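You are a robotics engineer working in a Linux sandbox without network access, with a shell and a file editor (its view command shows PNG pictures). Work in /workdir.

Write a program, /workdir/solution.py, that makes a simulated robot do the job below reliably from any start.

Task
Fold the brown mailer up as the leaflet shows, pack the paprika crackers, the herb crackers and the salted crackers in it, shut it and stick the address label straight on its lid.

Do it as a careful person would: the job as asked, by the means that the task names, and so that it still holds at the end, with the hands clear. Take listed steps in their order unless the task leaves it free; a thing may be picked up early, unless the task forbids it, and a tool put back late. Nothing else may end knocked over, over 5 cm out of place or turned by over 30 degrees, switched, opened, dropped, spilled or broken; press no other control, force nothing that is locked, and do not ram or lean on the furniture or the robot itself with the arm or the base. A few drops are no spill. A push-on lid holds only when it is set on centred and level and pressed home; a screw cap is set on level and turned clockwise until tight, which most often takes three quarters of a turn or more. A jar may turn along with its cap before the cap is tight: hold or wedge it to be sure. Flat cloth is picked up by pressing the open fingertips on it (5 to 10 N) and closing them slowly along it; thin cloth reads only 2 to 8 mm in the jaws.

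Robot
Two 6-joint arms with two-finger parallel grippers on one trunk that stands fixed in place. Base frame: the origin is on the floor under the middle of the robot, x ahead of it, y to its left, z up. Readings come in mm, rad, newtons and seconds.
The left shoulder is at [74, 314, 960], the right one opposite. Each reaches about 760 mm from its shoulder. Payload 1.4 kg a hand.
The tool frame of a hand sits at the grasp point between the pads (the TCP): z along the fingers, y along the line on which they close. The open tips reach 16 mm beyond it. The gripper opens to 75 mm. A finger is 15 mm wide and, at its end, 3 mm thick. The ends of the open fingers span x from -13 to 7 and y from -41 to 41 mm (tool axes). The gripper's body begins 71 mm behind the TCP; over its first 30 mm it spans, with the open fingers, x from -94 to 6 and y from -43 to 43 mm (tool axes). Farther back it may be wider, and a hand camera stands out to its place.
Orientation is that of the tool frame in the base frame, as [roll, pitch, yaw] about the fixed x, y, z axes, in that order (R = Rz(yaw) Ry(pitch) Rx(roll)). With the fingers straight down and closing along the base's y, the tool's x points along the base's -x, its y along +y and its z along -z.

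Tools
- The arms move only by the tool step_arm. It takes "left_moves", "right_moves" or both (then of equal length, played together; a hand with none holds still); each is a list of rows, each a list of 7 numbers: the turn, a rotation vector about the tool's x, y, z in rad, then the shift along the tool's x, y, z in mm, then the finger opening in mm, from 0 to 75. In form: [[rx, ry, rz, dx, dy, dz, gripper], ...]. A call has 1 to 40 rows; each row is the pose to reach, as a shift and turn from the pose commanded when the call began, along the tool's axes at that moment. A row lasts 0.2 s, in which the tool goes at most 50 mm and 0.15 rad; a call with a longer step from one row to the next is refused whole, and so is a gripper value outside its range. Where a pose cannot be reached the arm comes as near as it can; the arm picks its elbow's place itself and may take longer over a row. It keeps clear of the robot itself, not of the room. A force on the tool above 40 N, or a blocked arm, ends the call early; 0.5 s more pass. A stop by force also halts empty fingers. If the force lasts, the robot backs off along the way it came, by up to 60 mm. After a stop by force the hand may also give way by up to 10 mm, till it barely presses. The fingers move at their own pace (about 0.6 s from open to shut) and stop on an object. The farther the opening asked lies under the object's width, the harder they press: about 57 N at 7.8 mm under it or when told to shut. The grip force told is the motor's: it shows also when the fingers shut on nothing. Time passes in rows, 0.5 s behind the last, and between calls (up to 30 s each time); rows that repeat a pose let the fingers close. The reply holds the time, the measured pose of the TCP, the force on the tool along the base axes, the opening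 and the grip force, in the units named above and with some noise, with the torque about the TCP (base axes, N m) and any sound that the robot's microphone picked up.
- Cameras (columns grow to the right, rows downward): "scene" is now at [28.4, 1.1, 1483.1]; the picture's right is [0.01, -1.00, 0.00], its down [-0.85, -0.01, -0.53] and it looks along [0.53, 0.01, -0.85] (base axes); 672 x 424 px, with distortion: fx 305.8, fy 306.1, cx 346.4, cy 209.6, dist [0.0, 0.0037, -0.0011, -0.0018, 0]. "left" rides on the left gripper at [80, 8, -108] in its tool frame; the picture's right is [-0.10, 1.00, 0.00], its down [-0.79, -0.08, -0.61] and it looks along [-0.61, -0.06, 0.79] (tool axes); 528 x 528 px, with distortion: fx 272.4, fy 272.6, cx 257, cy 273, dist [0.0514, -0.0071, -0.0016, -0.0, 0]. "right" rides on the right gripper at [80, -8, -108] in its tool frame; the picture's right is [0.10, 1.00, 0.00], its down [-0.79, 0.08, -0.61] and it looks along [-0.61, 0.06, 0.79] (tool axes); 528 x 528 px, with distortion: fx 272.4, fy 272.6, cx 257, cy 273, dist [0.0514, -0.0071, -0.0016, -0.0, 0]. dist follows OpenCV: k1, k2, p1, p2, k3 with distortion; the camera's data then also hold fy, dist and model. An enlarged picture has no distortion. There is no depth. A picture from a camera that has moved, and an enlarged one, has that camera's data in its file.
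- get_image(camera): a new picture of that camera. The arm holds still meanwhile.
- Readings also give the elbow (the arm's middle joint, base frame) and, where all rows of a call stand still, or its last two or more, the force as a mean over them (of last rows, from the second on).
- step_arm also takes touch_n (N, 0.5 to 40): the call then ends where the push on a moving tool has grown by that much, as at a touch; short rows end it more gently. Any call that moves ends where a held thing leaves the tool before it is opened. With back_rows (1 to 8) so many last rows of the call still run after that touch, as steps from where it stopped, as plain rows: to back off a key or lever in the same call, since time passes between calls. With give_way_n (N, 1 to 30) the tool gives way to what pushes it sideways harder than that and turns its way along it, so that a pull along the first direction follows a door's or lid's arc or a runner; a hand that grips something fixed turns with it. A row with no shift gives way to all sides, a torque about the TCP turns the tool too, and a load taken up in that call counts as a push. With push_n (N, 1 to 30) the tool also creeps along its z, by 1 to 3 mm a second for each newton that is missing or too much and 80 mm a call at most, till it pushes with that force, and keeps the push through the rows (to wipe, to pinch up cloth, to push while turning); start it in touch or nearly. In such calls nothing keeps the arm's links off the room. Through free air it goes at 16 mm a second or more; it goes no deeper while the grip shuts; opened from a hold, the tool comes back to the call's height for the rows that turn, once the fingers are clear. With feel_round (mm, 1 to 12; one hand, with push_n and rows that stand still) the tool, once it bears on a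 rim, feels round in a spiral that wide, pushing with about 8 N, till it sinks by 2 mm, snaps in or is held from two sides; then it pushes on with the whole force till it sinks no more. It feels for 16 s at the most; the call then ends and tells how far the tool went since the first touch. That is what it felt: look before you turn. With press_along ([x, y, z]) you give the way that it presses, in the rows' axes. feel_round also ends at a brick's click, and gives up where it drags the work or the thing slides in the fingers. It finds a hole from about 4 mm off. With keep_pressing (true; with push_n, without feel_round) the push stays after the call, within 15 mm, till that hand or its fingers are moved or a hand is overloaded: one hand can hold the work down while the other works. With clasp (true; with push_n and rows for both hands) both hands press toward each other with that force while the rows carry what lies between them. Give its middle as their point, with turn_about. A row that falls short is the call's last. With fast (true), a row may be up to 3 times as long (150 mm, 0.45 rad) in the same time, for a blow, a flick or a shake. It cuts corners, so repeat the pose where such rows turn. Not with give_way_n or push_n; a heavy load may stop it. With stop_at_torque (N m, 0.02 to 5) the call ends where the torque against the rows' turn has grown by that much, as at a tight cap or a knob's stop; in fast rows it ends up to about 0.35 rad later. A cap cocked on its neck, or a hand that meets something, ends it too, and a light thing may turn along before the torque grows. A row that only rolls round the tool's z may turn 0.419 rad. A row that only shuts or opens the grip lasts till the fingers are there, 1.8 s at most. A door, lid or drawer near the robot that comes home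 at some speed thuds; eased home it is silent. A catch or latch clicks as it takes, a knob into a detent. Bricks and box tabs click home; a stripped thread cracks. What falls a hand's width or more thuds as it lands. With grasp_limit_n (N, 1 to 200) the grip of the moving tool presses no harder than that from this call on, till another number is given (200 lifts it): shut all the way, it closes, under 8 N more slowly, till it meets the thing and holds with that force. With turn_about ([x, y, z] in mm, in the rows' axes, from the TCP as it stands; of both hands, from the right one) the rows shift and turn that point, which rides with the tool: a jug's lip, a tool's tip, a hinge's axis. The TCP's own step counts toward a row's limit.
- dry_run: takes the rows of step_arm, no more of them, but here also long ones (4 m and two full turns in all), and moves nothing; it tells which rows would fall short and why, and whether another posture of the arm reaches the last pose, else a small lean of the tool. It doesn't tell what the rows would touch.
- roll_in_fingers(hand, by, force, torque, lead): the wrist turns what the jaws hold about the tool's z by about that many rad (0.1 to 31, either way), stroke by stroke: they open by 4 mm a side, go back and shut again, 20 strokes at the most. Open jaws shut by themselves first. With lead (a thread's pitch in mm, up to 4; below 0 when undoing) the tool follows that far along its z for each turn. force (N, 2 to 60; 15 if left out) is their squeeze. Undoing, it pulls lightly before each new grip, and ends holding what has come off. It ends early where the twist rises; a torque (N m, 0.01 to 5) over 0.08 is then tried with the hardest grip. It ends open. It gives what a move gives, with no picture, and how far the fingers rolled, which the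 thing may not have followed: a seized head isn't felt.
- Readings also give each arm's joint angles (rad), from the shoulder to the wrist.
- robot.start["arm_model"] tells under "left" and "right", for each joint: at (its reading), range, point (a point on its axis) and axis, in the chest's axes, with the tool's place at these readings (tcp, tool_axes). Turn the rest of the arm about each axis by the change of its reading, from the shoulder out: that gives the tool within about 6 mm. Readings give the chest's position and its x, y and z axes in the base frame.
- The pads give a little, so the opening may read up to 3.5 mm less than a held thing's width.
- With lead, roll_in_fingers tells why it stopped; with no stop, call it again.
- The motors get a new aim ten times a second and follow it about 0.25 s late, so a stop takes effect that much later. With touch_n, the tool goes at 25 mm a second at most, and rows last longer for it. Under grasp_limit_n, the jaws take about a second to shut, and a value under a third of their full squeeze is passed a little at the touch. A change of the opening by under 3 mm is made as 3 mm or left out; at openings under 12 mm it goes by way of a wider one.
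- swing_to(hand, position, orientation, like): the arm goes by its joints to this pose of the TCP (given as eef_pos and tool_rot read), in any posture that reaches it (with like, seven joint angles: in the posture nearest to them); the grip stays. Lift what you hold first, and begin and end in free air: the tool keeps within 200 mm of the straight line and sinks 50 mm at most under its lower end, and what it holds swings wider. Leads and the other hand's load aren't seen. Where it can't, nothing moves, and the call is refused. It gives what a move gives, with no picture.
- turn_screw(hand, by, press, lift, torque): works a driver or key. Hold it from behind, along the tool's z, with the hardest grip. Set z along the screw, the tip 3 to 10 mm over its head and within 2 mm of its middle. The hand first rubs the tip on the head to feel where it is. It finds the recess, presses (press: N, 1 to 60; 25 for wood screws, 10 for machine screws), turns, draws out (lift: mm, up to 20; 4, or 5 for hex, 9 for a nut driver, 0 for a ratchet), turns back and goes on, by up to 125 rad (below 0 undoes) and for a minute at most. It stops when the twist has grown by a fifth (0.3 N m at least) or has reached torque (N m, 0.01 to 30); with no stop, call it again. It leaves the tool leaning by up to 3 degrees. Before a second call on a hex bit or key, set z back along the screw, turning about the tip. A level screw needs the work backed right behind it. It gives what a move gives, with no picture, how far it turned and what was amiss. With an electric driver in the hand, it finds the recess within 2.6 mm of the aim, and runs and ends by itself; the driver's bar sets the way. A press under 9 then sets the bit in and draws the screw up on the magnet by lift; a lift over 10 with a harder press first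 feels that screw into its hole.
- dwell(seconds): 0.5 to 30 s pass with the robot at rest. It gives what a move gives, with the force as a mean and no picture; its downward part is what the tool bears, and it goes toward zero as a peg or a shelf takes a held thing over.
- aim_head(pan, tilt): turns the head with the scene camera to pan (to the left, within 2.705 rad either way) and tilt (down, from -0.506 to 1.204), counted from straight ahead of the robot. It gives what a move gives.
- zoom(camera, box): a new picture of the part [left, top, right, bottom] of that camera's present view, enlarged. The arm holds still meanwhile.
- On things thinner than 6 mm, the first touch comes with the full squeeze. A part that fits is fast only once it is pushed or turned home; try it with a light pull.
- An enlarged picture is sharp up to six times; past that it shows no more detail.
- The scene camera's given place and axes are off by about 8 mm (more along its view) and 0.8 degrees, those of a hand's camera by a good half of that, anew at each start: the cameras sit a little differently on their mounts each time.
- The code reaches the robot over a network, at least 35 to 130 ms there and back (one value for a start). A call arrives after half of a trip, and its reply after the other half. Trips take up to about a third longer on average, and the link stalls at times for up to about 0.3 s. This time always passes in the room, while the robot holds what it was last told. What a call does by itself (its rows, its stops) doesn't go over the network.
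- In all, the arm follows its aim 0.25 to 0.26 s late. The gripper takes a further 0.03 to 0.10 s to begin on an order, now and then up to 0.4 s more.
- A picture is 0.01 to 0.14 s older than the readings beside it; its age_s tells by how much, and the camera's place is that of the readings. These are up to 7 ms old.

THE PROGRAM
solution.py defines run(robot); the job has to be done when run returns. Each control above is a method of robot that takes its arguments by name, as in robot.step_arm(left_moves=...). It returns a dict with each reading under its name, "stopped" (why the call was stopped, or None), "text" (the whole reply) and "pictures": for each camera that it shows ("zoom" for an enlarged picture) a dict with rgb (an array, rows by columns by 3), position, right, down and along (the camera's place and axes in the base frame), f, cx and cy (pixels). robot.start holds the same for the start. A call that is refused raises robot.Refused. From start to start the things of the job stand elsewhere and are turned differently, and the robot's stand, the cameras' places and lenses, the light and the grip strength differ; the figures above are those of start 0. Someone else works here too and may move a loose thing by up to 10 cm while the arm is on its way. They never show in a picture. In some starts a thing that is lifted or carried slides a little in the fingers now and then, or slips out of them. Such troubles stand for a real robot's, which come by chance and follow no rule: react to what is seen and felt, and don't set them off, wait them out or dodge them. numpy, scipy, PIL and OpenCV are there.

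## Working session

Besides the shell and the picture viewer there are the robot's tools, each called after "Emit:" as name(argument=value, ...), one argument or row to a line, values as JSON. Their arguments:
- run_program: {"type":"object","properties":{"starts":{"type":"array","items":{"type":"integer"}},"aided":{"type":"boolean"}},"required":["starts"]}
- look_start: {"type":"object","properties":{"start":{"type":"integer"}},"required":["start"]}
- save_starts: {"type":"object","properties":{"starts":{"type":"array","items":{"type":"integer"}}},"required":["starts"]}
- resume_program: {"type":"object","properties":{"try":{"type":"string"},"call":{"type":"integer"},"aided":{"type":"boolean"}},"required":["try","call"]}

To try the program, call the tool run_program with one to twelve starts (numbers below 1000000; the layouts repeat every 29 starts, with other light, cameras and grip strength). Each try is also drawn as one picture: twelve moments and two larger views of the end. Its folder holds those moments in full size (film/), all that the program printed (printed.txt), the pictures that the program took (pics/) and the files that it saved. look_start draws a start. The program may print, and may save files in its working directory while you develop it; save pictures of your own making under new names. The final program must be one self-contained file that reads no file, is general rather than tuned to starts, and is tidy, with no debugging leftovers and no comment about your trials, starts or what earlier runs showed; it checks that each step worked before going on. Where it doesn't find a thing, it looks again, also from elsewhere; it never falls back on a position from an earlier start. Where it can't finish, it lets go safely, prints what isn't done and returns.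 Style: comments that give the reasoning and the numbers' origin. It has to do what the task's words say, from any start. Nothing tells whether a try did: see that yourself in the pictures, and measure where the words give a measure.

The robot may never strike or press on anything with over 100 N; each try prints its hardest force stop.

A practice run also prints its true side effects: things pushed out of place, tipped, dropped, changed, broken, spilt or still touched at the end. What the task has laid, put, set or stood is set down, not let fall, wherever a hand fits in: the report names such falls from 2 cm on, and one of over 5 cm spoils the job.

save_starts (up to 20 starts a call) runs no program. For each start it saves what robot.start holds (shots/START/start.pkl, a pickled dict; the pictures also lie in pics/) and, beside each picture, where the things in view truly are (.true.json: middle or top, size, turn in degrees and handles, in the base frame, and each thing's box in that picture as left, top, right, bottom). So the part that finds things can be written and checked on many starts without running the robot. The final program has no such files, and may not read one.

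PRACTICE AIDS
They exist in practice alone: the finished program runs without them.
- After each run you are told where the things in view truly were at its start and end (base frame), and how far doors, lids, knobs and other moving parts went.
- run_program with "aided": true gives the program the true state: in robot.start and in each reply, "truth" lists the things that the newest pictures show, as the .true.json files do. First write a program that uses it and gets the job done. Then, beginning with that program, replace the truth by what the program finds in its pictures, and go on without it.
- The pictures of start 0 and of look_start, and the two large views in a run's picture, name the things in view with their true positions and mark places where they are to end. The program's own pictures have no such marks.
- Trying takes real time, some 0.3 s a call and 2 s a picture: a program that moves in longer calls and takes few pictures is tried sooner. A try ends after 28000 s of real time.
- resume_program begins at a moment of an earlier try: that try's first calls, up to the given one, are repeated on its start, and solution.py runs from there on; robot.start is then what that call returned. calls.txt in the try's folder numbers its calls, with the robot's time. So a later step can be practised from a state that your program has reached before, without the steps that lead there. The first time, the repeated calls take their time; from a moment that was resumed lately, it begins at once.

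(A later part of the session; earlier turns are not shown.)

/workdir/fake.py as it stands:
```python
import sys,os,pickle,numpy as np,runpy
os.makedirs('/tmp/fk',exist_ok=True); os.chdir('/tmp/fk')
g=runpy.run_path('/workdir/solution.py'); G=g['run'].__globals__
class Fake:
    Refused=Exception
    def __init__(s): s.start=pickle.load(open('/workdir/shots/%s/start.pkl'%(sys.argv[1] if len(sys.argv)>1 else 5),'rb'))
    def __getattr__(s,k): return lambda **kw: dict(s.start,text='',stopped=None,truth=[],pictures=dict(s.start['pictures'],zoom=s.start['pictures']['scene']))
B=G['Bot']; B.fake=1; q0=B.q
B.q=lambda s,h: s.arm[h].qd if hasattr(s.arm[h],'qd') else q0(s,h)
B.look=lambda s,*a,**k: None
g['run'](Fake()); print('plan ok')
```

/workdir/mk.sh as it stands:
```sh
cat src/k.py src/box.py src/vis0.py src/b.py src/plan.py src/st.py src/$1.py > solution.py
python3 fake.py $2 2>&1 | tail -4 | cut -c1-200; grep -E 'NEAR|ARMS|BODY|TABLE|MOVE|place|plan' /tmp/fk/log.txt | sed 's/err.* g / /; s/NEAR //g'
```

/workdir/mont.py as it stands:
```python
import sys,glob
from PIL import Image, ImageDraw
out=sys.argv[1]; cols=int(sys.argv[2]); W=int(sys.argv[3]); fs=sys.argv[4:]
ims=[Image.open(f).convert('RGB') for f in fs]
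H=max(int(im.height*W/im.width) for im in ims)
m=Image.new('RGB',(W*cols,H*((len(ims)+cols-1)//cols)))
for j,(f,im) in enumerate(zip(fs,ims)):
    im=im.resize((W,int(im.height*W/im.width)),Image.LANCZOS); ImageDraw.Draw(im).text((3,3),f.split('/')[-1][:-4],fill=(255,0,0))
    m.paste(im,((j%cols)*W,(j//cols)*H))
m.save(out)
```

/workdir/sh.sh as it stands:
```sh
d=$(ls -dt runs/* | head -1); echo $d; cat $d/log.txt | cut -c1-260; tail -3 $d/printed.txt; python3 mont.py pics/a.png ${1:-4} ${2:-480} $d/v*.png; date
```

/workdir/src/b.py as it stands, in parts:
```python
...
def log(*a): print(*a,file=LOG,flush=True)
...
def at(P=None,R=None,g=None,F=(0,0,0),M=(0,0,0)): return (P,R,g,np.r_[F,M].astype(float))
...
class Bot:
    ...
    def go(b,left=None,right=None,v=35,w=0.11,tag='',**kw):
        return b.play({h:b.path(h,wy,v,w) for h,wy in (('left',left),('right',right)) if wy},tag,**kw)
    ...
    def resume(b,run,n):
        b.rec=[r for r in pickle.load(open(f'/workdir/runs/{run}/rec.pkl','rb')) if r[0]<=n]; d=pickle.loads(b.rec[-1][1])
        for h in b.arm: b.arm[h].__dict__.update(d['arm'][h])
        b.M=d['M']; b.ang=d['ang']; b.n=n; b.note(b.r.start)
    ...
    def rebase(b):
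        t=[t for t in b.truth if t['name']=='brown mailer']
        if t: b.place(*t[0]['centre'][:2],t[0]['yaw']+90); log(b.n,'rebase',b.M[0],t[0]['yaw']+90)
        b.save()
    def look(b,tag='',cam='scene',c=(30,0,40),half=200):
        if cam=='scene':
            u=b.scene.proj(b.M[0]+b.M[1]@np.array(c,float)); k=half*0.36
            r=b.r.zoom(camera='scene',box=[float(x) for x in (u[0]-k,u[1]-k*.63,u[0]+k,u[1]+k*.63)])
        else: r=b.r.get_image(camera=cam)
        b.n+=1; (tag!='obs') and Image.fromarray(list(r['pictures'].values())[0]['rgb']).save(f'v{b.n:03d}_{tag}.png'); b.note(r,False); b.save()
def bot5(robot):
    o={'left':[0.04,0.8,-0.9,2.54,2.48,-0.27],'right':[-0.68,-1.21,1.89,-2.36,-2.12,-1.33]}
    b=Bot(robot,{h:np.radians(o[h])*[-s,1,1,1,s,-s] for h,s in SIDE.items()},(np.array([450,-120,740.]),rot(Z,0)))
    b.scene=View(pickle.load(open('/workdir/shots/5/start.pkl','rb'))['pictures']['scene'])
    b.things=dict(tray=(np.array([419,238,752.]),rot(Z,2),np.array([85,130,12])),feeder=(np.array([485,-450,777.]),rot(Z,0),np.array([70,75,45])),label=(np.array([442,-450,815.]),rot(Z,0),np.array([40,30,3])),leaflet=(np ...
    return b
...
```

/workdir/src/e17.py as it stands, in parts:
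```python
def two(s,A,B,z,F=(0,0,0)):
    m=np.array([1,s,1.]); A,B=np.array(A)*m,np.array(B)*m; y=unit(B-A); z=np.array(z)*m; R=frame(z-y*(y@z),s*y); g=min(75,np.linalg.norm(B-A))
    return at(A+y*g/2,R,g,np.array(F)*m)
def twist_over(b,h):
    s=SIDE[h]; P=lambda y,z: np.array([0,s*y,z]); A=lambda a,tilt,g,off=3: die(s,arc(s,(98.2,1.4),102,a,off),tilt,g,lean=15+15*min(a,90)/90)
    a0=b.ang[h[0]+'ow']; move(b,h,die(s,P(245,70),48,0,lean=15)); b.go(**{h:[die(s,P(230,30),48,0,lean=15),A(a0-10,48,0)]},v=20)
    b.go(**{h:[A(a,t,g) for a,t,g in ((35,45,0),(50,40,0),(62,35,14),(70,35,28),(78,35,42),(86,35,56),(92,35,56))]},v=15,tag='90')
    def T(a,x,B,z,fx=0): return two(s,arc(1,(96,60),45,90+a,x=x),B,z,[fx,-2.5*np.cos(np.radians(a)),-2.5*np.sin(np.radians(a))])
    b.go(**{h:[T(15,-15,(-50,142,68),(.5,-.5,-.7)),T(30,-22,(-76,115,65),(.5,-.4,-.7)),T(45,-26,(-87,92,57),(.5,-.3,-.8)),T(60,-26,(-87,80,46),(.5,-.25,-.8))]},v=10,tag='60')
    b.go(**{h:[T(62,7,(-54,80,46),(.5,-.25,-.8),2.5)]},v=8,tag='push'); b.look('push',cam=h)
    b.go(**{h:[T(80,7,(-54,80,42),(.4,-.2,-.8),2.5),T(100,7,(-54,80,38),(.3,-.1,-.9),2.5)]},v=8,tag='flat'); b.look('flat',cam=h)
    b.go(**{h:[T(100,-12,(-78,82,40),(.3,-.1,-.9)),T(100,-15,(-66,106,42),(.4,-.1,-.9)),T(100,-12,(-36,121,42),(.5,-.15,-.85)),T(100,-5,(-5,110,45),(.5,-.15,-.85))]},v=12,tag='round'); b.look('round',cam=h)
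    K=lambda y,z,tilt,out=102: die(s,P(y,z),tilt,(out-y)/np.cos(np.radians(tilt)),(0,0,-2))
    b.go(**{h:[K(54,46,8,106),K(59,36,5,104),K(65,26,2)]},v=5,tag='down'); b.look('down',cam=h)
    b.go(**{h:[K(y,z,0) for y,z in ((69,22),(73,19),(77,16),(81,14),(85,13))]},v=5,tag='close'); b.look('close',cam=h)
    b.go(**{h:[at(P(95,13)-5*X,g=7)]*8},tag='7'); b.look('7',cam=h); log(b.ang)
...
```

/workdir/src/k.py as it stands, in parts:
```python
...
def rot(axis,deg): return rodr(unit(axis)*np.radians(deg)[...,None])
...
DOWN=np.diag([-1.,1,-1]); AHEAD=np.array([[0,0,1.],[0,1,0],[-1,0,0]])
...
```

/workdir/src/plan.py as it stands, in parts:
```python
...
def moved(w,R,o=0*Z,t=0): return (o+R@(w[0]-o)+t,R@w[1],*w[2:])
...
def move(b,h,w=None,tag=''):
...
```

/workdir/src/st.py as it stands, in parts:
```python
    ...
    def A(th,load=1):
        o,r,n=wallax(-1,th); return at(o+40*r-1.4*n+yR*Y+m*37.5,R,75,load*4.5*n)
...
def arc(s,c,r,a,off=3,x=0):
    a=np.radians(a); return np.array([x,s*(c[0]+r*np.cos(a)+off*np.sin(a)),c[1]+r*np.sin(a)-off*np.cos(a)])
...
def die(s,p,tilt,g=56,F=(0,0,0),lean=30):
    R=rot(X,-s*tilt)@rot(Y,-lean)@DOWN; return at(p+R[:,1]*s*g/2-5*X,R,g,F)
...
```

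```bash
cd /workdir; bash sh.sh 4 400 | grep -v ^route | cut -c1-170
```

```text
runs/051_start5
        box [0 0 1] yaw -6 tilt 0 bw=87 l=3 lbe=78 lfe=70 liw=1 low=28 lwt=1 rbe=-1 rlw=-1
120 90 t=252 l err [1.6 1.4 1.1] [ 0.1 -0.   0.4] F [-1  2  0] M [ 1 -3  0] g 55.8
        box [-1  0  1] yaw -5 tilt 0 bw=87 l=4 lbe=90 lfe=89 liw=4 low=90 lwt=5 rbe=-1 rlw=-1
121 60 t=256 l err [ 7.4 -4.5  8.7] [-1.6 -1.7  0.5] F [0 3 8] M [17 27  2] g 74.8
        box [-3 -2  1] yaw -4 tilt 0 fw=70 l=4 lbe=90 lfe=95 liw=14 low=90 lwt=40 rbe=-1
122 push t=257 l err [ 1.3 -5.3  6.1] [-1.2 -0.2 -0.3] F [-4  1  3] M [3 6 5] g 75.0
        box [ 3 -3  1] yaw -6 tilt 0 fw=80 l=2 lbe=90 lfe=92 liw=12 low=90 lwt=49 rbe=-1 rlw=-1
124 flat t=259 l err [-0.5 -2.7  9.8] [-1.5  0.4  0.6] F [-5  2  8] M [-5 23 17] g 70.1
        box [ 4 -3  1] yaw -6 tilt 0 fw=79 l=2 lbe=90 lfe=94 liw=29 low=90 lwt=59 rbe=-1 rlw=-1
126 round t=262 l err [-16.3  -8.2   2.5] [-1.8  3.  -0.7] F [-6 -1  9] M [18 -8 38] g 59.4
        box [28  6  1] yaw -16 tilt 0 bw=91 fw=70 lbe=90 lfe=95 liw=16 low=90 lwt=41 rbe=-1 rlw=-13
128 down t=265 l err [-10.3   1.3  17.1] [ 1.5  1.  -0.3] F [-9  1 16] M [ 46 -22  40] g 40.3
        box [32  4  1] yaw -17 tilt 0 bw=92 fw=68 lbe=89 lfe=85 liw=12 low=81 lwt=63 rbe=-1 rlw=-13
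130 close t=267 l err [-8.6 -0.2 18.6] [ 1.3  0.5 -0.1] F [-9  1 18] M [ 44 -30  48] g 25.0
        box [34  4  1] yaw -17 tilt 0 bw=92 fw=62 lbe=89 lfe=75 liw=24 low=64 lwt=71 rbe=-1 rlw=-12
132 7 t=269 l err [-3.6  3.4 17.9] [ 0.9  0.1 -0.2] F [-7  1  9] M [ 11 -30  13] g 9.4
        box [38  3  1] yaw -18 tilt 0 bw=92 fw=60 l=1 lbe=89 lfe=71 liw=25 low=54 lwt=72 rbe=-1 rlw=-13
{'fw': 60.2, 'bw': 92.4, 'riw': 1.2, 'rfe': 71.4, 'rwt': 1.1, 'row': 0.7, 'rlw': -13.0, 'rbe': -0.9, 'l': 0.6, 'tf': -0.0, 'lfe': 71.4, 'low': 54.0, 'lwt': 72.0, 'lbe': 8
134 3 t=273 l err [-3.4  4.7 17.9] [ 1.4  0.  -0.3] F [-6  3 12] M [  7 -40   8] g 6.4
        box [39  3  1] yaw -18 tilt 0 bw=92 fw=60 l=1 lbe=89 lfe=70 liw=26 low=52 lwt=72 rbe=-1 rlw=-13
{'fw': 60.2, 'bw': 92.4, 'riw': 1.2, 'rfe': 71.4, 'rwt': 1.1, 'row': 0.7, 'rlw': -13.0, 'rbe': -0.9, 'l': 0.6, 'tf': -0.0, 'lfe': 70.2, 'low': 52.1, 'lwt': 72.0, 'lbe': 8
136 off t=277 l err [-19.4  -3.4  -8.6] [-0.8  3.9 -1.2] F [-4 -2 -2] M [-9  1  6] g 40.2
        box [10  2 14] yaw -12 tilt 12 bw=88 fw=56 l=12 lbe=85 lfe=62 liw=20 low=50 lwt=67 rbe=-1 rlw=-9
{'fw': 55.6, 'bw': 88.5, 'riw': 1.2, 'rfe': 71.4, 'rwt': 1.1, 'row': 0.7, 'rlw': -9.1, 'rbe': -0.9, 'l': 12.5, 'tf': -0.0, 'lfe': 62.3, 'low': 50.1, 'lwt': 66.6, 'lbe': 8
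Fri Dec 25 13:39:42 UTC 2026
```

View /workdir/pics/a.png

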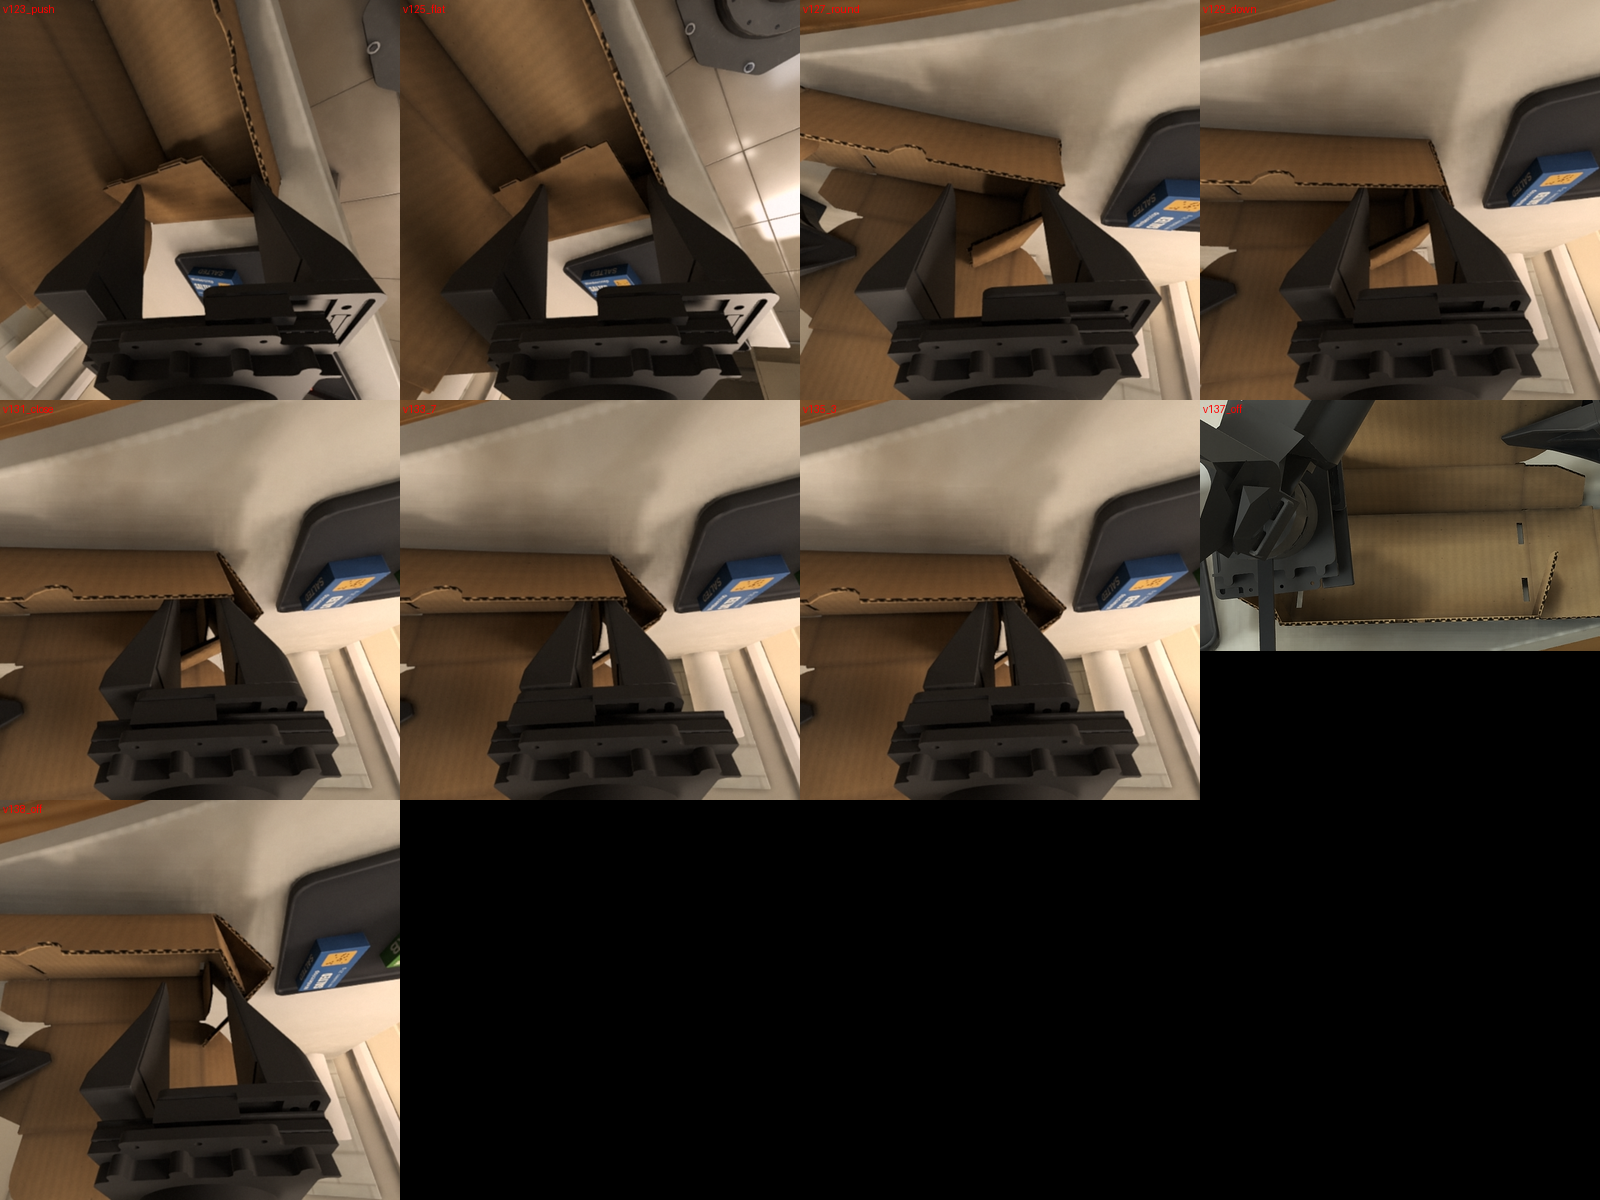

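```bash
cd /workdir; python3 - <<'E'
s=open('src/e17.py').read()
i=s.index("    a0=b.ang"); j=s.index("    K=lambda")
s=s[:i]+'''    a0=b.ang[h[0]+'ow']; move(b,h,die(s,P(245,70),48,0,lean=15)); b.go(**{h:[die(s,P(230,30),48,0,lean=15),A(a0-10,48,0)]},v=20)
    b.go(**{h:[moved(A(a,t,g),np.eye(3),t=-X*min(28,a-30)) for a,t,g in ((35,45,0),(50,40,0),(62,35,14),(70,35,28),(78,35,42),(86,35,56),(92,35,56))]},v=15,tag='90')
    def T(a,x,B,z,fx=0): return two(s,arc(1,(96,60),45,90+a,x=x),B,z,[fx,-2.5*np.cos(np.radians(a)),-2.5*np.sin(np.radians(a))])
    b.go(**{h:[T(15,-35,(-70,142,72),(.5,-.5,-.7)),T(30,-35,(-95,110,72),(.5,-.4,-.7)),T(50,-35,(-103,84,68),(.4,-.3,-.8)),T(75,-35,(-103,72,46),(.4,-.25,-.8))]},v=10,tag='60'); b.look('60',cam=h)
    b.go(**{h:[T(75,-18,(-52,78,46),(.5,-.25,-.8),2.5)]},v=5,tag='push'); b.look('push',cam=h)
    b.go(**{h:[T(88,-18,(-52,78,43),(.5,-.2,-.8),2.5),T(100,-18,(-52,78,40),(.5,-.1,-.9),2.5)]},v=8,tag='flat'); b.look('flat',cam=h)
    b.go(**{h:[T(100,-22,(-72,84,42),(.5,-.1,-.9)),T(100,-22,(-68,108,42),(.5,-.1,-.9)),T(100,-18,(-36,121,42),(.5,-.15,-.85)),T(100,-5,(-5,110,45),(.5,-.15,-.85))]},v=12,tag='round'); b.look('round',cam=h)
'''+s[j:]
open('src/e17.py','w').write(s)
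E
bash mk.sh e17
```

```text
plan ok
120 90 t=0 l  75.0 l:liw -3@1
122 push t=0 l  75.0 l:fw -2@5 l:lfe -1@4
123 flat t=0 l  75.0 l:fw -2@1 l:lfe 1@0
124 round t=0 l  75.0 l:fw -3@0 l:lfe -2@0
125 down t=0 l  75.0 l:lfe -3@5 l:lbe 3@5
126 close t=0 l  75.0 l:lfe -4@4 l:lbe 1@4 l:low 5@4
127 7 t=0 l  75.0 l:lfe -4@0 l:lbe 1@0 l:low 5@0
128 3 t=0 l  75.0 l:lfe -4@0 l:lbe 2@0 l:low 6@0
129 off t=0 l  75.0 l:lfe 2@6 l:low -1@0
```

Emit:
resume_program(
  try="046_start5",
  call=117,
  aided=true,
)

```text
start 5: the program ran to its end; ended at 278 s after 22 calls; force stops 0; side effects: mailer lid is still touched; mailer right dust is still touched; picture: runs/052_start5/film.png
truly, at the start (base frame, mm): brown mailer middle [450.0, -120.0, 741.0], turned -90.0 degrees; paprika crackers middle [415.0, 313.0, 753.0], turned -174.0 degrees; brown mailer inside top [454.0, -120.0, 743.0], turned -90.0 degrees; herb crackers middle [419.0, 238.0, 753.0], turned 179.0 degrees; salted crackers middle [422.0, 163.0, 753.0], turned -175.0 degrees; address label middle [442.0, -450.0, 815.0], turned -90.0 degrees; brown mailer right front ear middle [366.0, -240.0, 741.0], turned to -0.0 degrees (shut 90.0, open 0.0); brown mailer front wall middle [365.0, -120.0, 741.0], turned to 0.0 degrees (shut 90.0, open 0.0); brown mailer right outer wall middle [450.0, -248.0, 741.0], turned to -0.0 degrees (shut 90.0, open 0.0); brown mailer right wall top middle [450.0, -280.0, 741.0], turned to 0.0 degrees (shut 90.0, open 0.0); brown mailer right inner wall middle [450.0, -312.0, 741.0], turned to 0.0 degrees (shut 90.0, open 0.0); brown mailer left front ear middle [366.0, 0.0, 741.0], turned to -0.0 degrees (shut 90.0, open 0.0); brown mailer right back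 ear middle [534.0, -240.0, 741.0], turned to 0.0 degrees (shut 90.0, open 0.0); brown mailer back wall middle [536.0, -120.0, 741.0], turned to -0.0 degrees (shut 90.0, open 0.0); brown mailer left outer wall middle [450.0, 8.0, 741.0], turned to -0.0 degrees (shut 90.0, open 0.0); brown mailer left wall top middle [450.0, 40.0, 741.0], turned to 0.0 degrees (shut 90.0, open 0.0)
truly, at the end (base frame, mm): brown mailer middle [363.0, -64.0, 741.0], turned -96.0 degrees; paprika crackers middle [415.0, 313.0, 753.0], turned -175.0 degrees; brown mailer inside top [367.0, -64.0, 743.0], turned -96.0 degrees; herb crackers middle [419.0, 238.0, 753.0], turned 178.0 degrees; salted crackers middle [447.0, 159.0, 753.0], turned 176.0 degrees; address label middle [442.0, -450.0, 815.0], turned -90.0 degrees; brown mailer right lid wing middle [409.0, -177.0, 855.0], turned to -1.4 degrees (shut 90.0, open 0.0); brown mailer left inner wall middle [373.0, 41.0, 800.0], turned to 60.8 degrees (shut 90.0, open 0.0); brown mailer left lid wing middle [430.0, 38.0, 855.0], turned to 0.4 degrees (shut 90.0, open 0.0); brown mailer left wall top middle [376.0, 70.0, 790.0], turned to 53.4 degrees (shut 90.0, open 0.0); brown mailer left front ear middle [336.0, 39.0, 773.0], turned to 78.8 degrees (shut 90.0, open 0.0); brown mailer right back ear middle [408.0, -189.0, 769.0], turned to -0.9 degrees (shut 90.0, open 0.0); brown mailer left outer wall middle [375.0, 52.0, 764.0], turned to 50.7 degrees (shut 90.0, open 0.0); brown mailer left back ear middle [404.0, 29.0, 769.0], turned to 86.1 degrees (shut 90.0, open 0.0); brown mailer lid middle [419.0, -70.0, 854.0], turned to 1.2 degrees (shut 90.0, open 0.0); brown mailer back wall middle [420.0, -70.0, 771.0], turned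 to 89.3 degrees (shut 90.0, open 0.0)
truly, parts that move: brown mailer right front ear turns from 90 (shut) to 0 (open) degrees: -0 at the start, -0 to 71.4 on the way, 71.4 at the end; brown mailer front wall turns from 90 (shut) to 0 (open) degrees: 0 at the start, 0 to 91.3 on the way, 84.1 at the end; brown mailer right outer wall turns from 90 (shut) to 0 (open) degrees: -0 at the start, -0 to 0.7 on the way, 0.7 at the end; brown mailer right wall top turns from 90 (shut) to 0 (open) degrees: 0 at the start, 0 to 0 on the way, 0 at the end; brown mailer right inner wall turns from 90 (shut) to 0 (open) degrees: 0 at the start, 0 to 0 on the way, 0 at the end; brown mailer left front ear turns from 90 (shut) to 0 (open) degrees: -0 at the start, -0 to 98.5 on the way, 78.8 at the end; brown mailer right back ear turns from 90 (shut) to 0 (open) degrees: 0 at the start, -0.9 to 0 on the way, -0.9 at the end; brown mailer back wall turns from 90 (shut) to 0 (open) degrees: -0 at the start, -0 to 89.3 on the way, 89.3 at the end
```

```bash
cd /workdir; bash sh.sh 4 400 | grep -v ^route | cut -c1-170
```

```text
runs/052_start5
        box [0 0 1] yaw -6 tilt 0 bw=87 l=3 lbe=78 lfe=70 liw=1 low=28 lwt=1 rbe=-1 rlw=-1
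120 90 t=253 l err [3.1 0.6 1.9] [-0.2 -0.2  0.6] F [-1  2  0] M [ 2 -5 -1] g 55.8
        box [-3 -1  1] yaw -4 tilt 0 bw=86 l=4 lbe=89 lfe=89 liw=4 low=89 lwt=5 rbe=-1
121 60 t=257 l err [-0.1 -2.   0.7] [-0.6 -0.4 -0.3] F [1 0 1] M [-6 -2  3] g 72.9
        box [-3 -1  1] yaw -4 tilt 0 bw=87 fw=74 l=4 lbe=90 lfe=98 liw=15 low=90 lwt=59 rbe=-1
123 push t=259 l err [-6.7 -0.6 -2.1] [-0.3  1.5 -0. ] F [-3  0  4] M [ 3 11 10] g 51.2
        box [3 0 1] yaw -6 tilt 0 bw=88 fw=91 l=2 lbe=90 lfe=90 liw=10 low=90 lwt=69 rbe=-1 rlw=-2
125 flat t=261 l err [-8.1  3.5 -2.9] [ 0.5  1.5 -0.5] F [-3  1  1] M [-6  0  1] g 45.6
        box [ 4 -1  2] yaw -7 tilt 0 bw=89 fw=89 l=1 lbe=90 lfe=90 liw=11 low=90 lwt=92 rbe=-1 rlw=-2
127 round t=264 l err [-9.   0.1 -4. ] [ 0.1  1.8 -0.7] F [-2  0  2] M [-7  2 -1] g 59.8
        box [ 3 -1  1] yaw -6 tilt 0 fw=84 l=1 lbe=89 lfe=89 liw=16 low=87 lwt=92 rbe=-1 rlw=-2
129 down t=267 l err [-1.6 -2.3  1.9] [-0.4  0.6 -0.5] F [-1  1  2] M [-3  3  3] g 37.2
        box [ 3 -1  1] yaw -6 tilt 0 fw=86 l=1 lbe=89 lfe=90 liw=43 low=89 lwt=98 rbe=-1 rlw=-2
131 close t=269 l err [ 0.6 -3.4  7. ] [-1.   0.2  0.2] F [-2  2 10] M [-22  11  12] g 19.2
        box [ 3 -1  1] yaw -6 tilt 0 fw=85 l=1 lbe=90 lfe=90 liw=84 low=90 lwt=81 rbe=-1 rlw=-2
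133 7 t=271 l err [ 1.2 -0.3  8. ] [-0.4 -0.1  0.2] F [-1 -1  2] M [12  5  6] g 8.8
        box [ 4 -2  1] yaw -6 tilt 0 fw=84 l=1 lbe=90 lfe=90 liw=110 low=90 lwt=70 rbe=-1 rlw=-2
{'fw': 84.2, 'bw': 89.3, 'riw': 1.2, 'rfe': 71.4, 'rwt': 1.1, 'row': 0.7, 'rlw': -1.7, 'rbe': -0.9, 'l': 1.2, 'tf': -0.0, 'lfe': 89.6, 'low': 90.0, 'lwt': 70.1, 'lbe': 89
135 3 t=274 l err [ 1.4 -0.1  7.8] [-0.4 -0.1  0.2] F [-2 -1  3] M [14 10  8] g 8.6
        box [ 4 -2  1] yaw -6 tilt 0 fw=84 l=1 lbe=90 lfe=90 liw=110 low=90 lwt=70 rbe=-1 rlw=-2
{'fw': 84.1, 'bw': 89.3, 'riw': 1.2, 'rfe': 71.4, 'rwt': 1.1, 'row': 0.7, 'rlw': -1.7, 'rbe': -0.9, 'l': 1.2, 'tf': -0.0, 'lfe': 89.5, 'low': 90.0, 'lwt': 70.1, 'lbe': 89
137 off t=277 l err [ 1.6 -2.1  2.6] [-0.8 -0.2 -0.3] F [-1  1 -1] M [-5  5 -3] g 39.6
        box [ 3 -2  1] yaw -6 tilt 0 bw=89 l=1 lbe=86 lfe=79 liw=61 low=51 lwt=53 rbe=-1 rlw=-1
{'fw': 84.1, 'bw': 89.3, 'riw': 1.2, 'rfe': 71.4, 'rwt': 1.1, 'row': 0.7, 'rlw': -1.4, 'rbe': -0.9, 'l': 1.2, 'tf': -0.0, 'lfe': 78.8, 'low': 50.7, 'lwt': 53.4, 'lbe': 86
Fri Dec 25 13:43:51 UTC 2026
```

View /workdir/pics/a.png

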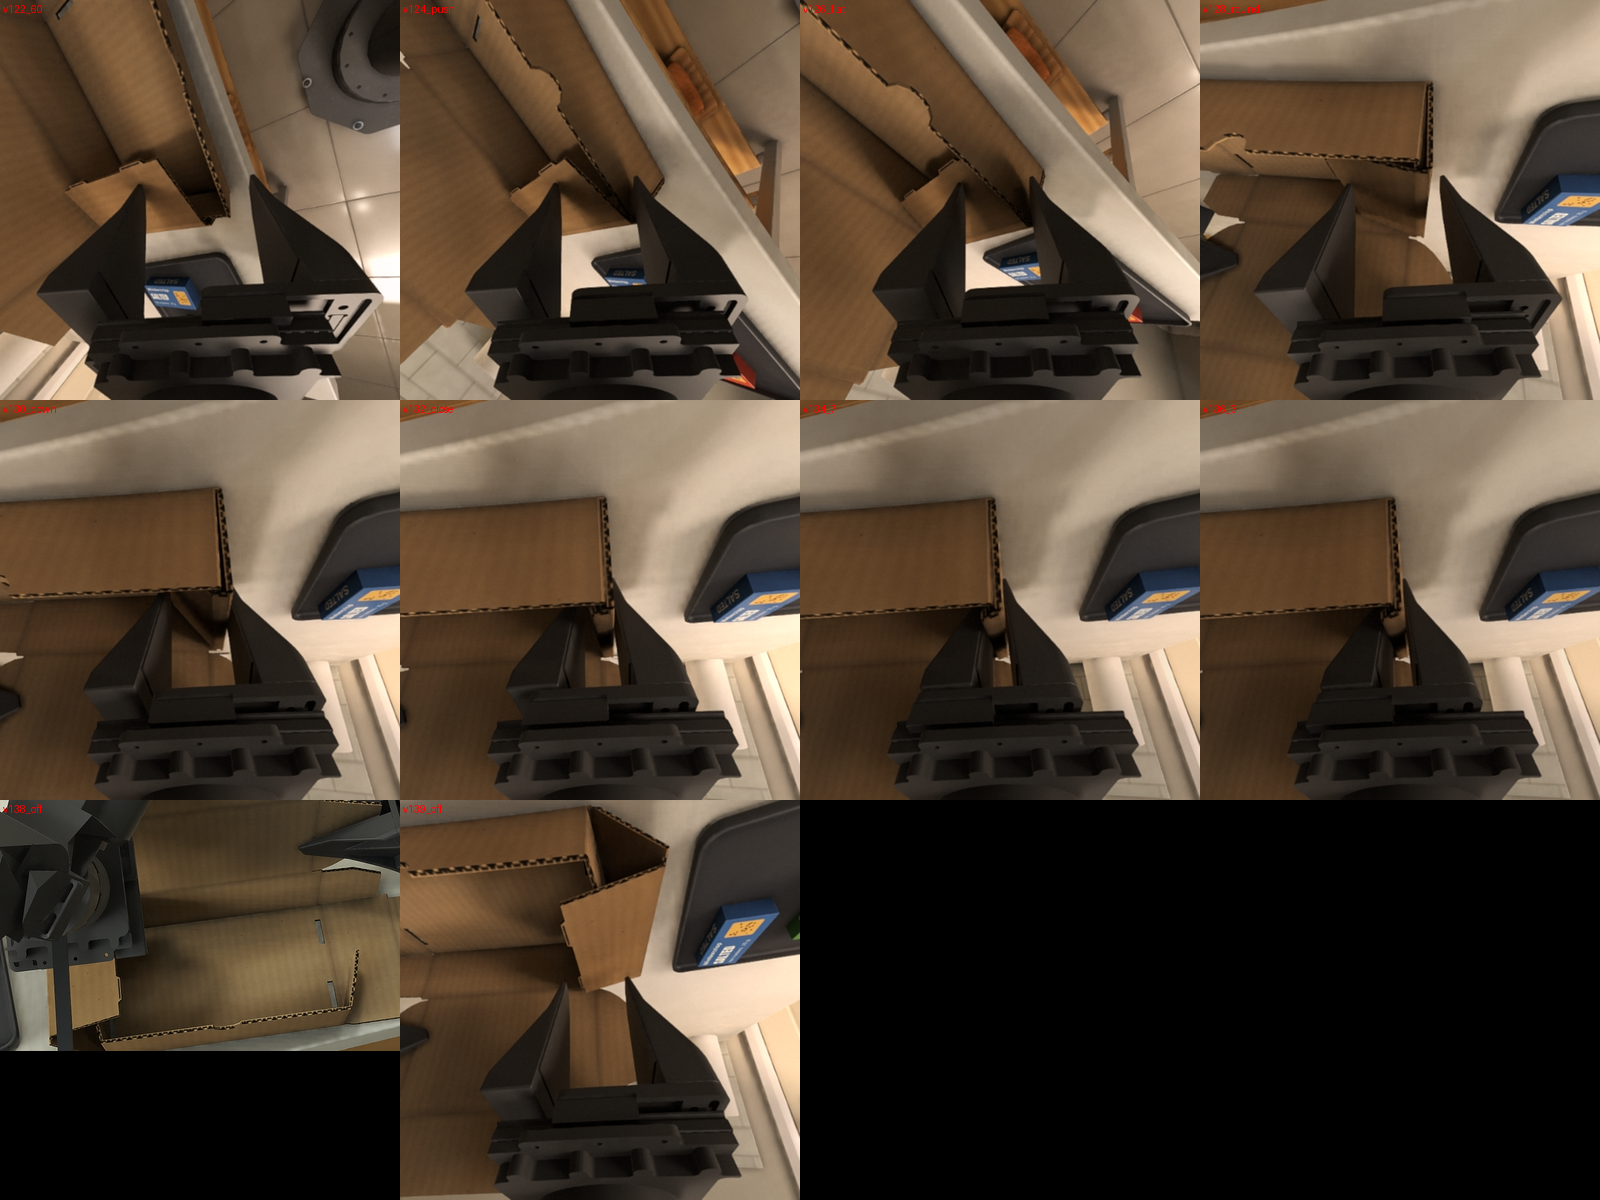

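```bash
cd /workdir; python3 - <<'E'
s=open('src/e17.py').read()
s=s[:s.index('def run')]
open('src/st.py','a').write(s)
E
cat > src/e18.py <<'E'
def show(b,h='left'):
    b.look('obs',cam=h); log({k:b.ang[k] for k in ('fw','bw','low','lwt','liw')})
def run(robot):
    b=bot5(robot); b.resume('052_start5',132); P=lambda y,z: np.array([-5,y,z])
    b.go(left=[at(P(95,15),g=13.5)]*6,tag='13.5'); show(b)
    b.go(left=[at(P(95,15),g=10.3)]*6,tag='10.3'); show(b)
    b.go(left=[at(P(95,8),F=[0,0,-f]) for f in (2,4,6,8,10,12,12,12)],v=3,tag='drag'); show(b)
    b.go(left=[at(P(95,14))]*3,v=3,tag='rest'); show(b)
    b.go(left=[at(g=13.5)]*4,tag='13.5'); show(b)
    b.go(left=[at(g=17)]*4,tag='17'); show(b)
    b.go(left=[at(g=40)]*4,tag='40'); show(b)
E
bash mk.sh e18 | head -1
```

```text
plan ok
```

Emit:
resume_program(
  try="052_start5",
  call=132,
  aided=true,
)

```text
start 5: the program ran to its end; ended at 283 s after 14 calls; force stops 0; side effects: mailer lid is still touched; mailer right dust is still touched; picture: runs/053_start5/film.png
truly, at the start (base frame, mm): brown mailer middle [450.0, -120.0, 741.0], turned -90.0 degrees; paprika crackers middle [415.0, 313.0, 753.0], turned -174.0 degrees; brown mailer inside top [454.0, -120.0, 743.0], turned -90.0 degrees; herb crackers middle [419.0, 238.0, 753.0], turned 179.0 degrees; salted crackers middle [422.0, 163.0, 753.0], turned -175.0 degrees; address label middle [442.0, -450.0, 815.0], turned -90.0 degrees; brown mailer right front ear middle [366.0, -240.0, 741.0], turned to -0.0 degrees (shut 90.0, open 0.0); brown mailer front wall middle [365.0, -120.0, 741.0], turned to 0.0 degrees (shut 90.0, open 0.0); brown mailer right outer wall middle [450.0, -248.0, 741.0], turned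 to -0.0 degrees (shut 90.0, open 0.0); brown mailer right wall top middle [450.0, -280.0, 741.0], turned to 0.0 degrees (shut 90.0, open 0.0); brown mailer right inner wall middle [450.0, -312.0, 741.0], turned to 0.0 degrees (shut 90.0, open 0.0); brown mailer left front ear middle [366.0, 0.0, 741.0], turned to -0.0 degrees (shut 90.0, open 0.0); brown mailer right back ear middle [534.0, -240.0, 741.0], turned to 0.0 degrees (shut 90.0, open 0.0); brown mailer back wall middle [536.0, -120.0, 741.0], turned to -0.0 degrees (shut 90.0, open 0.0); brown mailer left outer wall middle [450.0, 8.0, 741.0], turned to -0.0 degrees (shut 90.0, open 0.0); brown mailer left wall top middle [450.0, 40.0, 741.0], turned to 0.0 degrees (shut 90.0, open 0.0)
truly, at the end (base frame, mm): brown mailer middle [361.0, -64.0, 742.0], turned -95.0 degrees; paprika crackers middle [415.0, 313.0, 753.0], turned -175.0 degrees; brown mailer inside top [365.0, -64.0, 743.0], turned -95.0 degrees; herb crackers middle [419.0, 238.0, 753.0], turned 178.0 degrees; salted crackers middle [447.0, 159.0, 753.0], turned 176.0 degrees; address label middle [442.0, -450.0, 815.0], turned -90.0 degrees; brown mailer left outer wall middle [370.0, 34.0, 771.0], turned to 89.8 degrees (shut 90.0, open 0.0); brown mailer left inner wall middle [370.0, 27.0, 774.0], turned to 108.9 degrees (shut 90.0, open 0.0); brown mailer right lid wing middle [408.0, -177.0, 856.0], turned to -1.0 degrees (shut 90.0, open 0.0); brown mailer left front ear middle [335.0, 34.0, 772.0], turned to 89.5 degrees (shut 90.0, open 0.0); brown mailer left wall top middle [370.0, 31.0, 801.0], turned to 69.5 degrees (shut 90.0, open 0.0); brown mailer left back ear middle [402.0, 28.0, 770.0], turned to 89.5 degrees (shut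 90.0, open 0.0); brown mailer right back ear middle [407.0, -188.0, 770.0], turned to -0.9 degrees (shut 90.0, open 0.0); brown mailer lid middle [418.0, -69.0, 855.0], turned to 0.3 degrees (shut 90.0, open 0.0); brown mailer front wall middle [301.0, -58.0, 770.0], turned to 82.6 degrees (shut 90.0, open 0.0); brown mailer left lid wing middle [428.0, 39.0, 856.0], turned to 0.4 degrees (shut 90.0, open 0.0)
truly, parts that move: brown mailer right front ear turns from 90 (shut) to 0 (open) degrees: -0 at the start, -0 to 71.4 on the way, 71.4 at the end; brown mailer front wall turns from 90 (shut) to 0 (open) degrees: 0 at the start, 0 to 91.3 on the way, 82.6 at the end; brown mailer right outer wall turns from 90 (shut) to 0 (open) degrees: -0 at the start, -0 to 0.7 on the way, 0.7 at the end; brown mailer right wall top turns from 90 (shut) to 0 (open) degrees: 0 at the start, 0 to 0 on the way, 0 at the end; brown mailer right inner wall turns from 90 (shut) to 0 (open) degrees: 0 at the start, 0 to 0 on the way, 0 at the end; brown mailer left front ear turns from 90 (shut) to 0 (open) degrees: -0 at the start, -0 to 98.5 on the way, 89.5 at the end; brown mailer right back ear turns from 90 (shut) to 0 (open) degrees: 0 at the start, -0.9 to 0 on the way, -0.9 at the end; brown mailer back wall turns from 90 (shut) to 0 (open) degrees: -0 at the start, -0 to 89.4 on the way, 89.3 at the end
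```

```bash
cd /workdir; d=$(ls -dt runs/* | head -1); grep -v '^   ' $d/log.txt | cut -c1-200
```

```text
133 13.5 t=271 l err [ 0.4 -3.9  6.7] [-1.3 -0.1  0.1] F [-1  0  2] M [-24   8   2] g 15.9
{'fw': 83.9, 'bw': 89.3, 'low': 90.2, 'lwt': 74.0, 'liw': 96.0}
135 10.3 t=273 l err [ 0.7 -2.   6.4] [-1.  -0.   0.1] F [-1  1  3] M [-12   3   8] g 12.1
{'fw': 83.6, 'bw': 89.3, 'low': 90.3, 'lwt': 69.3, 'liw': 105.6}
137 drag t=276 l err [-0.1 -0.5 -2. ] [-0.2  0.  -0.1] F [ 0 -1  0] M [10 -7  8] g 8.5 stopped in row 10 (left hand): the held thing left the tool; the commanded pose is now the measured one
{'fw': 82.9, 'bw': 89.4, 'low': 90.0, 'lwt': 70.5, 'liw': 109.6}
139 rest t=278 l err [-2.2  0.7 -4.8] [-0.   0.6  0.1] F [ 1 -1 -2] M [17  0  8] g 8.5
{'fw': 82.9, 'bw': 89.3, 'low': 90.0, 'lwt': 70.3, 'liw': 109.8}
141 13.5 t=280 l err [-1.4 -0.1 -3. ] [-0.1  0.5  0. ] F [1 0 0] M [-2 -4  3] g 13.4
{'fw': 82.8, 'bw': 89.3, 'low': 89.8, 'lwt': 69.6, 'liw': 109.0}
143 17 t=281 l err [-3.5  1.6 -3.7] [0.3 1.  0. ] F [ 0  0 -1] M [-1  1  2] g 17.4
{'fw': 82.6, 'bw': 89.3, 'low': 89.8, 'lwt': 69.5, 'liw': 109.0}
145 40 t=283 l err [-3.4  1.8 -3.6] [ 0.4  0.9 -0.2] F [ 0  0 -1] M [0 1 5] g 40.4
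{'fw': 82.6, 'bw': 89.3, 'low': 89.8, 'lwt': 69.5, 'liw': 108.9}
```

```bash
cd /workdir; cat > src/e19.py <<'E'
def show(b,h='left'):
    b.look('obs',cam=h); log({k:b.ang[k] for k in ('fw','bw','low','lwt','liw')})
def run(robot):
    b=bot5(robot); b.resume('053_start5',146); b.rebase()
    R=rot(X,-20)@rot(Y,-10)@rot(Z,-90)@DOWN
    b.go(left=[at([-5,94,85]),at([0,92,80],R,0),at([0,92,68],R,0)],v=15,tag='above'); b.look('above',cam='left')
    b.go(left=[at([0,92,59])],v=3,tag='touch'); show(b)
    for F in (5,10,15,20,25):
        b.go(left=[at([0,92,59],F=[0,0,-F])]*3,v=3,tag='press%d'%F); show(b); log(b.last['text'][-200:] if 'click' in b.last['text'] else '')
    b.go(left=[at([0,92,62])]*2+[at([0,92,100])],v=15,tag='off'); show(b); b.look('off'); b.look('off',cam='left')
E
bash mk.sh e19 | head -1
```

```text
plan ok
```

Emit:
resume_program(
  try="053_start5",
  call=146,
  aided=true,
)

```text
start 5: the program ran to its end; ended at 298 s after 18 calls; force stops 0; side effects: mailer lid is still touched; mailer right dust is still touched; picture: runs/054_start5/film.png
truly, at the start (base frame, mm): brown mailer middle [450.0, -120.0, 741.0], turned -90.0 degrees; paprika crackers middle [415.0, 313.0, 753.0], turned -174.0 degrees; brown mailer inside top [454.0, -120.0, 743.0], turned -90.0 degrees; herb crackers middle [419.0, 238.0, 753.0], turned 179.0 degrees; salted crackers middle [422.0, 163.0, 753.0], turned -175.0 degrees; address label middle [442.0, -450.0, 815.0], turned -90.0 degrees; brown mailer right front ear middle [366.0, -240.0, 741.0], turned to -0.0 degrees (shut 90.0, open 0.0); brown mailer front wall middle [365.0, -120.0, 741.0], turned to 0.0 degrees (shut 90.0, open 0.0); brown mailer right outer wall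 middle [450.0, -248.0, 741.0], turned to -0.0 degrees (shut 90.0, open 0.0); brown mailer right wall top middle [450.0, -280.0, 741.0], turned to 0.0 degrees (shut 90.0, open 0.0); brown mailer right inner wall middle [450.0, -312.0, 741.0], turned to 0.0 degrees (shut 90.0, open 0.0); brown mailer left front ear middle [366.0, 0.0, 741.0], turned to -0.0 degrees (shut 90.0, open 0.0); brown mailer right back ear middle [534.0, -240.0, 741.0], turned to 0.0 degrees (shut 90.0, open 0.0); brown mailer back wall middle [536.0, -120.0, 741.0], turned to -0.0 degrees (shut 90.0, open 0.0); brown mailer left outer wall middle [450.0, 8.0, 741.0], turned to -0.0 degrees (shut 90.0, open 0.0); brown mailer left wall top middle [450.0, 40.0, 741.0], turned to 0.0 degrees (shut 90.0, open 0.0)
truly, at the end (base frame, mm): brown mailer middle [361.0, -64.0, 742.0], turned -95.0 degrees; paprika crackers middle [415.0, 313.0, 753.0], turned -175.0 degrees; brown mailer inside top [365.0, -64.0, 743.0], turned -95.0 degrees; herb crackers middle [419.0, 238.0, 753.0], turned 178.0 degrees; salted crackers middle [447.0, 159.0, 753.0], turned 176.0 degrees; address label middle [442.0, -450.0, 815.0], turned -90.0 degrees; brown mailer right lid wing middle [408.0, -177.0, 856.0], turned to -0.8 degrees (shut 90.0, open 0.0); brown mailer left wall top middle [370.0, 31.0, 801.0], turned to 69.8 degrees (shut 90.0, open 0.0); brown mailer left lid wing middle [428.0, 39.0, 855.0], turned to 0.4 degrees (shut 90.0, open 0.0); brown mailer left inner wall middle [369.0, 27.0, 773.0], turned to 108.0 degrees (shut 90.0, open 0.0); brown mailer left outer wall middle [370.0, 34.0, 771.0], turned to 89.8 degrees (shut 90.0, open 0.0); brown mailer right back ear middle [407.0, -188.0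, 769.0], turned to -0.8 degrees (shut 90.0, open 0.0); brown mailer left front ear middle [334.0, 34.0, 772.0], turned to 89.5 degrees (shut 90.0, open 0.0); brown mailer left back ear middle [401.0, 28.0, 770.0], turned to 89.5 degrees (shut 90.0, open 0.0); brown mailer lid middle [418.0, -69.0, 855.0], turned to 0.7 degrees (shut 90.0, open 0.0); brown mailer back wall middle [418.0, -69.0, 771.0], turned to 89.2 degrees (shut 90.0, open 0.0)
truly, parts that move: brown mailer right front ear turns from 90 (shut) to 0 (open) degrees: -0 at the start, -0 to -0 on the way, -0 at the end; brown mailer front wall turns from 90 (shut) to 0 (open) degrees: 0 at the start, 0 to 84.7 on the way, 82.6 at the end; brown mailer right outer wall turns from 90 (shut) to 0 (open) degrees: -0 at the start, -0 to -0 on the way, -0 at the end; brown mailer right wall top turns from 90 (shut) to 0 (open) degrees: 0 at the start, 0 to 0 on the way, 0 at the end; brown mailer right inner wall turns from 90 (shut) to 0 (open) degrees: 0 at the start, 0 to 0 on the way, 0 at the end; brown mailer left front ear turns from 90 (shut) to 0 (open) degrees: -0 at the start, -0 to 89.8 on the way, 89.5 at the end; brown mailer right back ear turns from 90 (shut) to 0 (open) degrees: 0 at the start, -0.9 to 0 on the way, -0.8 at the end; brown mailer back wall turns from 90 (shut) to 0 (open) degrees: -0 at the start, -0 to 89.4 on the way, 89.2 at the end
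```

```bash
cd /workdir; bash sh.sh 3 500 | grep -v '^   ' | cut -c1-200
```

```text
runs/054_start5
146 rebase [361. -64. 740.] -5.0
147 above t=288 l err [-3.   1.5 -3.7] [ 0.4  1.  -0.1] F [ 0 -1  0] M [ 3 -1 -2] g 0.0
149 touch t=289 l err [-2.3  1.7  3.7] [ 0.3  0.9 -0. ] F [-1  1  8] M [5 4 0] g 0.0
{'fw': 82.6, 'bw': 89.2, 'low': 89.8, 'lwt': 69.8, 'liw': 108.3}
151 press5 t=290 l err [-3.1  1.8  2.4] [ 0.2  1.1 -0.1] F [-3  1 12] M [ 1  5 -2] g 0.0
{'fw': 82.6, 'bw': 89.2, 'low': 89.8, 'lwt': 69.9, 'liw': 108.2}

153 press10 t=292 l err [-3.9  2.   1.6] [ 0.3  1.1 -0.1] F [-1  0 16] M [2 2 3] g 0.0
{'fw': 82.6, 'bw': 89.2, 'low': 89.8, 'lwt': 70.0, 'liw': 108.1}

155 press15 t=293 l err [-5.4  2.8  0.4] [ 0.3  1.5 -0.1] F [-1  1 21] M [-1  1  0] g 0.0
{'fw': 82.6, 'bw': 89.2, 'low': 89.8, 'lwt': 70.1, 'liw': 107.9}

157 press20 t=294 l err [-8.4  4.5 -2.5] [ 1.   2.3 -0.2] F [ 0 -1 23] M [-5  0  4] g 0.0
{'fw': 82.6, 'bw': 89.2, 'low': 89.8, 'lwt': 70.2, 'liw': 107.8}

159 press25 t=296 l err [-10.7   5.6  -6.9] [ 1.2  2.8 -0.2] F [ 0 -2 26] M [-7 -4  2] g 0.0
{'fw': 82.6, 'bw': 89.2, 'low': 89.7, 'lwt': 70.3, 'liw': 107.7}

161 off t=298 l err [-1.9  0.9 -2.9] [ 0.2  1.  -0.3] F [ 1  0 -1] M [-2 -1 -1] g 0.0
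{'fw': 82.6, 'bw': 89.2, 'low': 89.8, 'lwt': 69.9, 'liw': 108.0}
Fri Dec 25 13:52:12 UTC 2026
```

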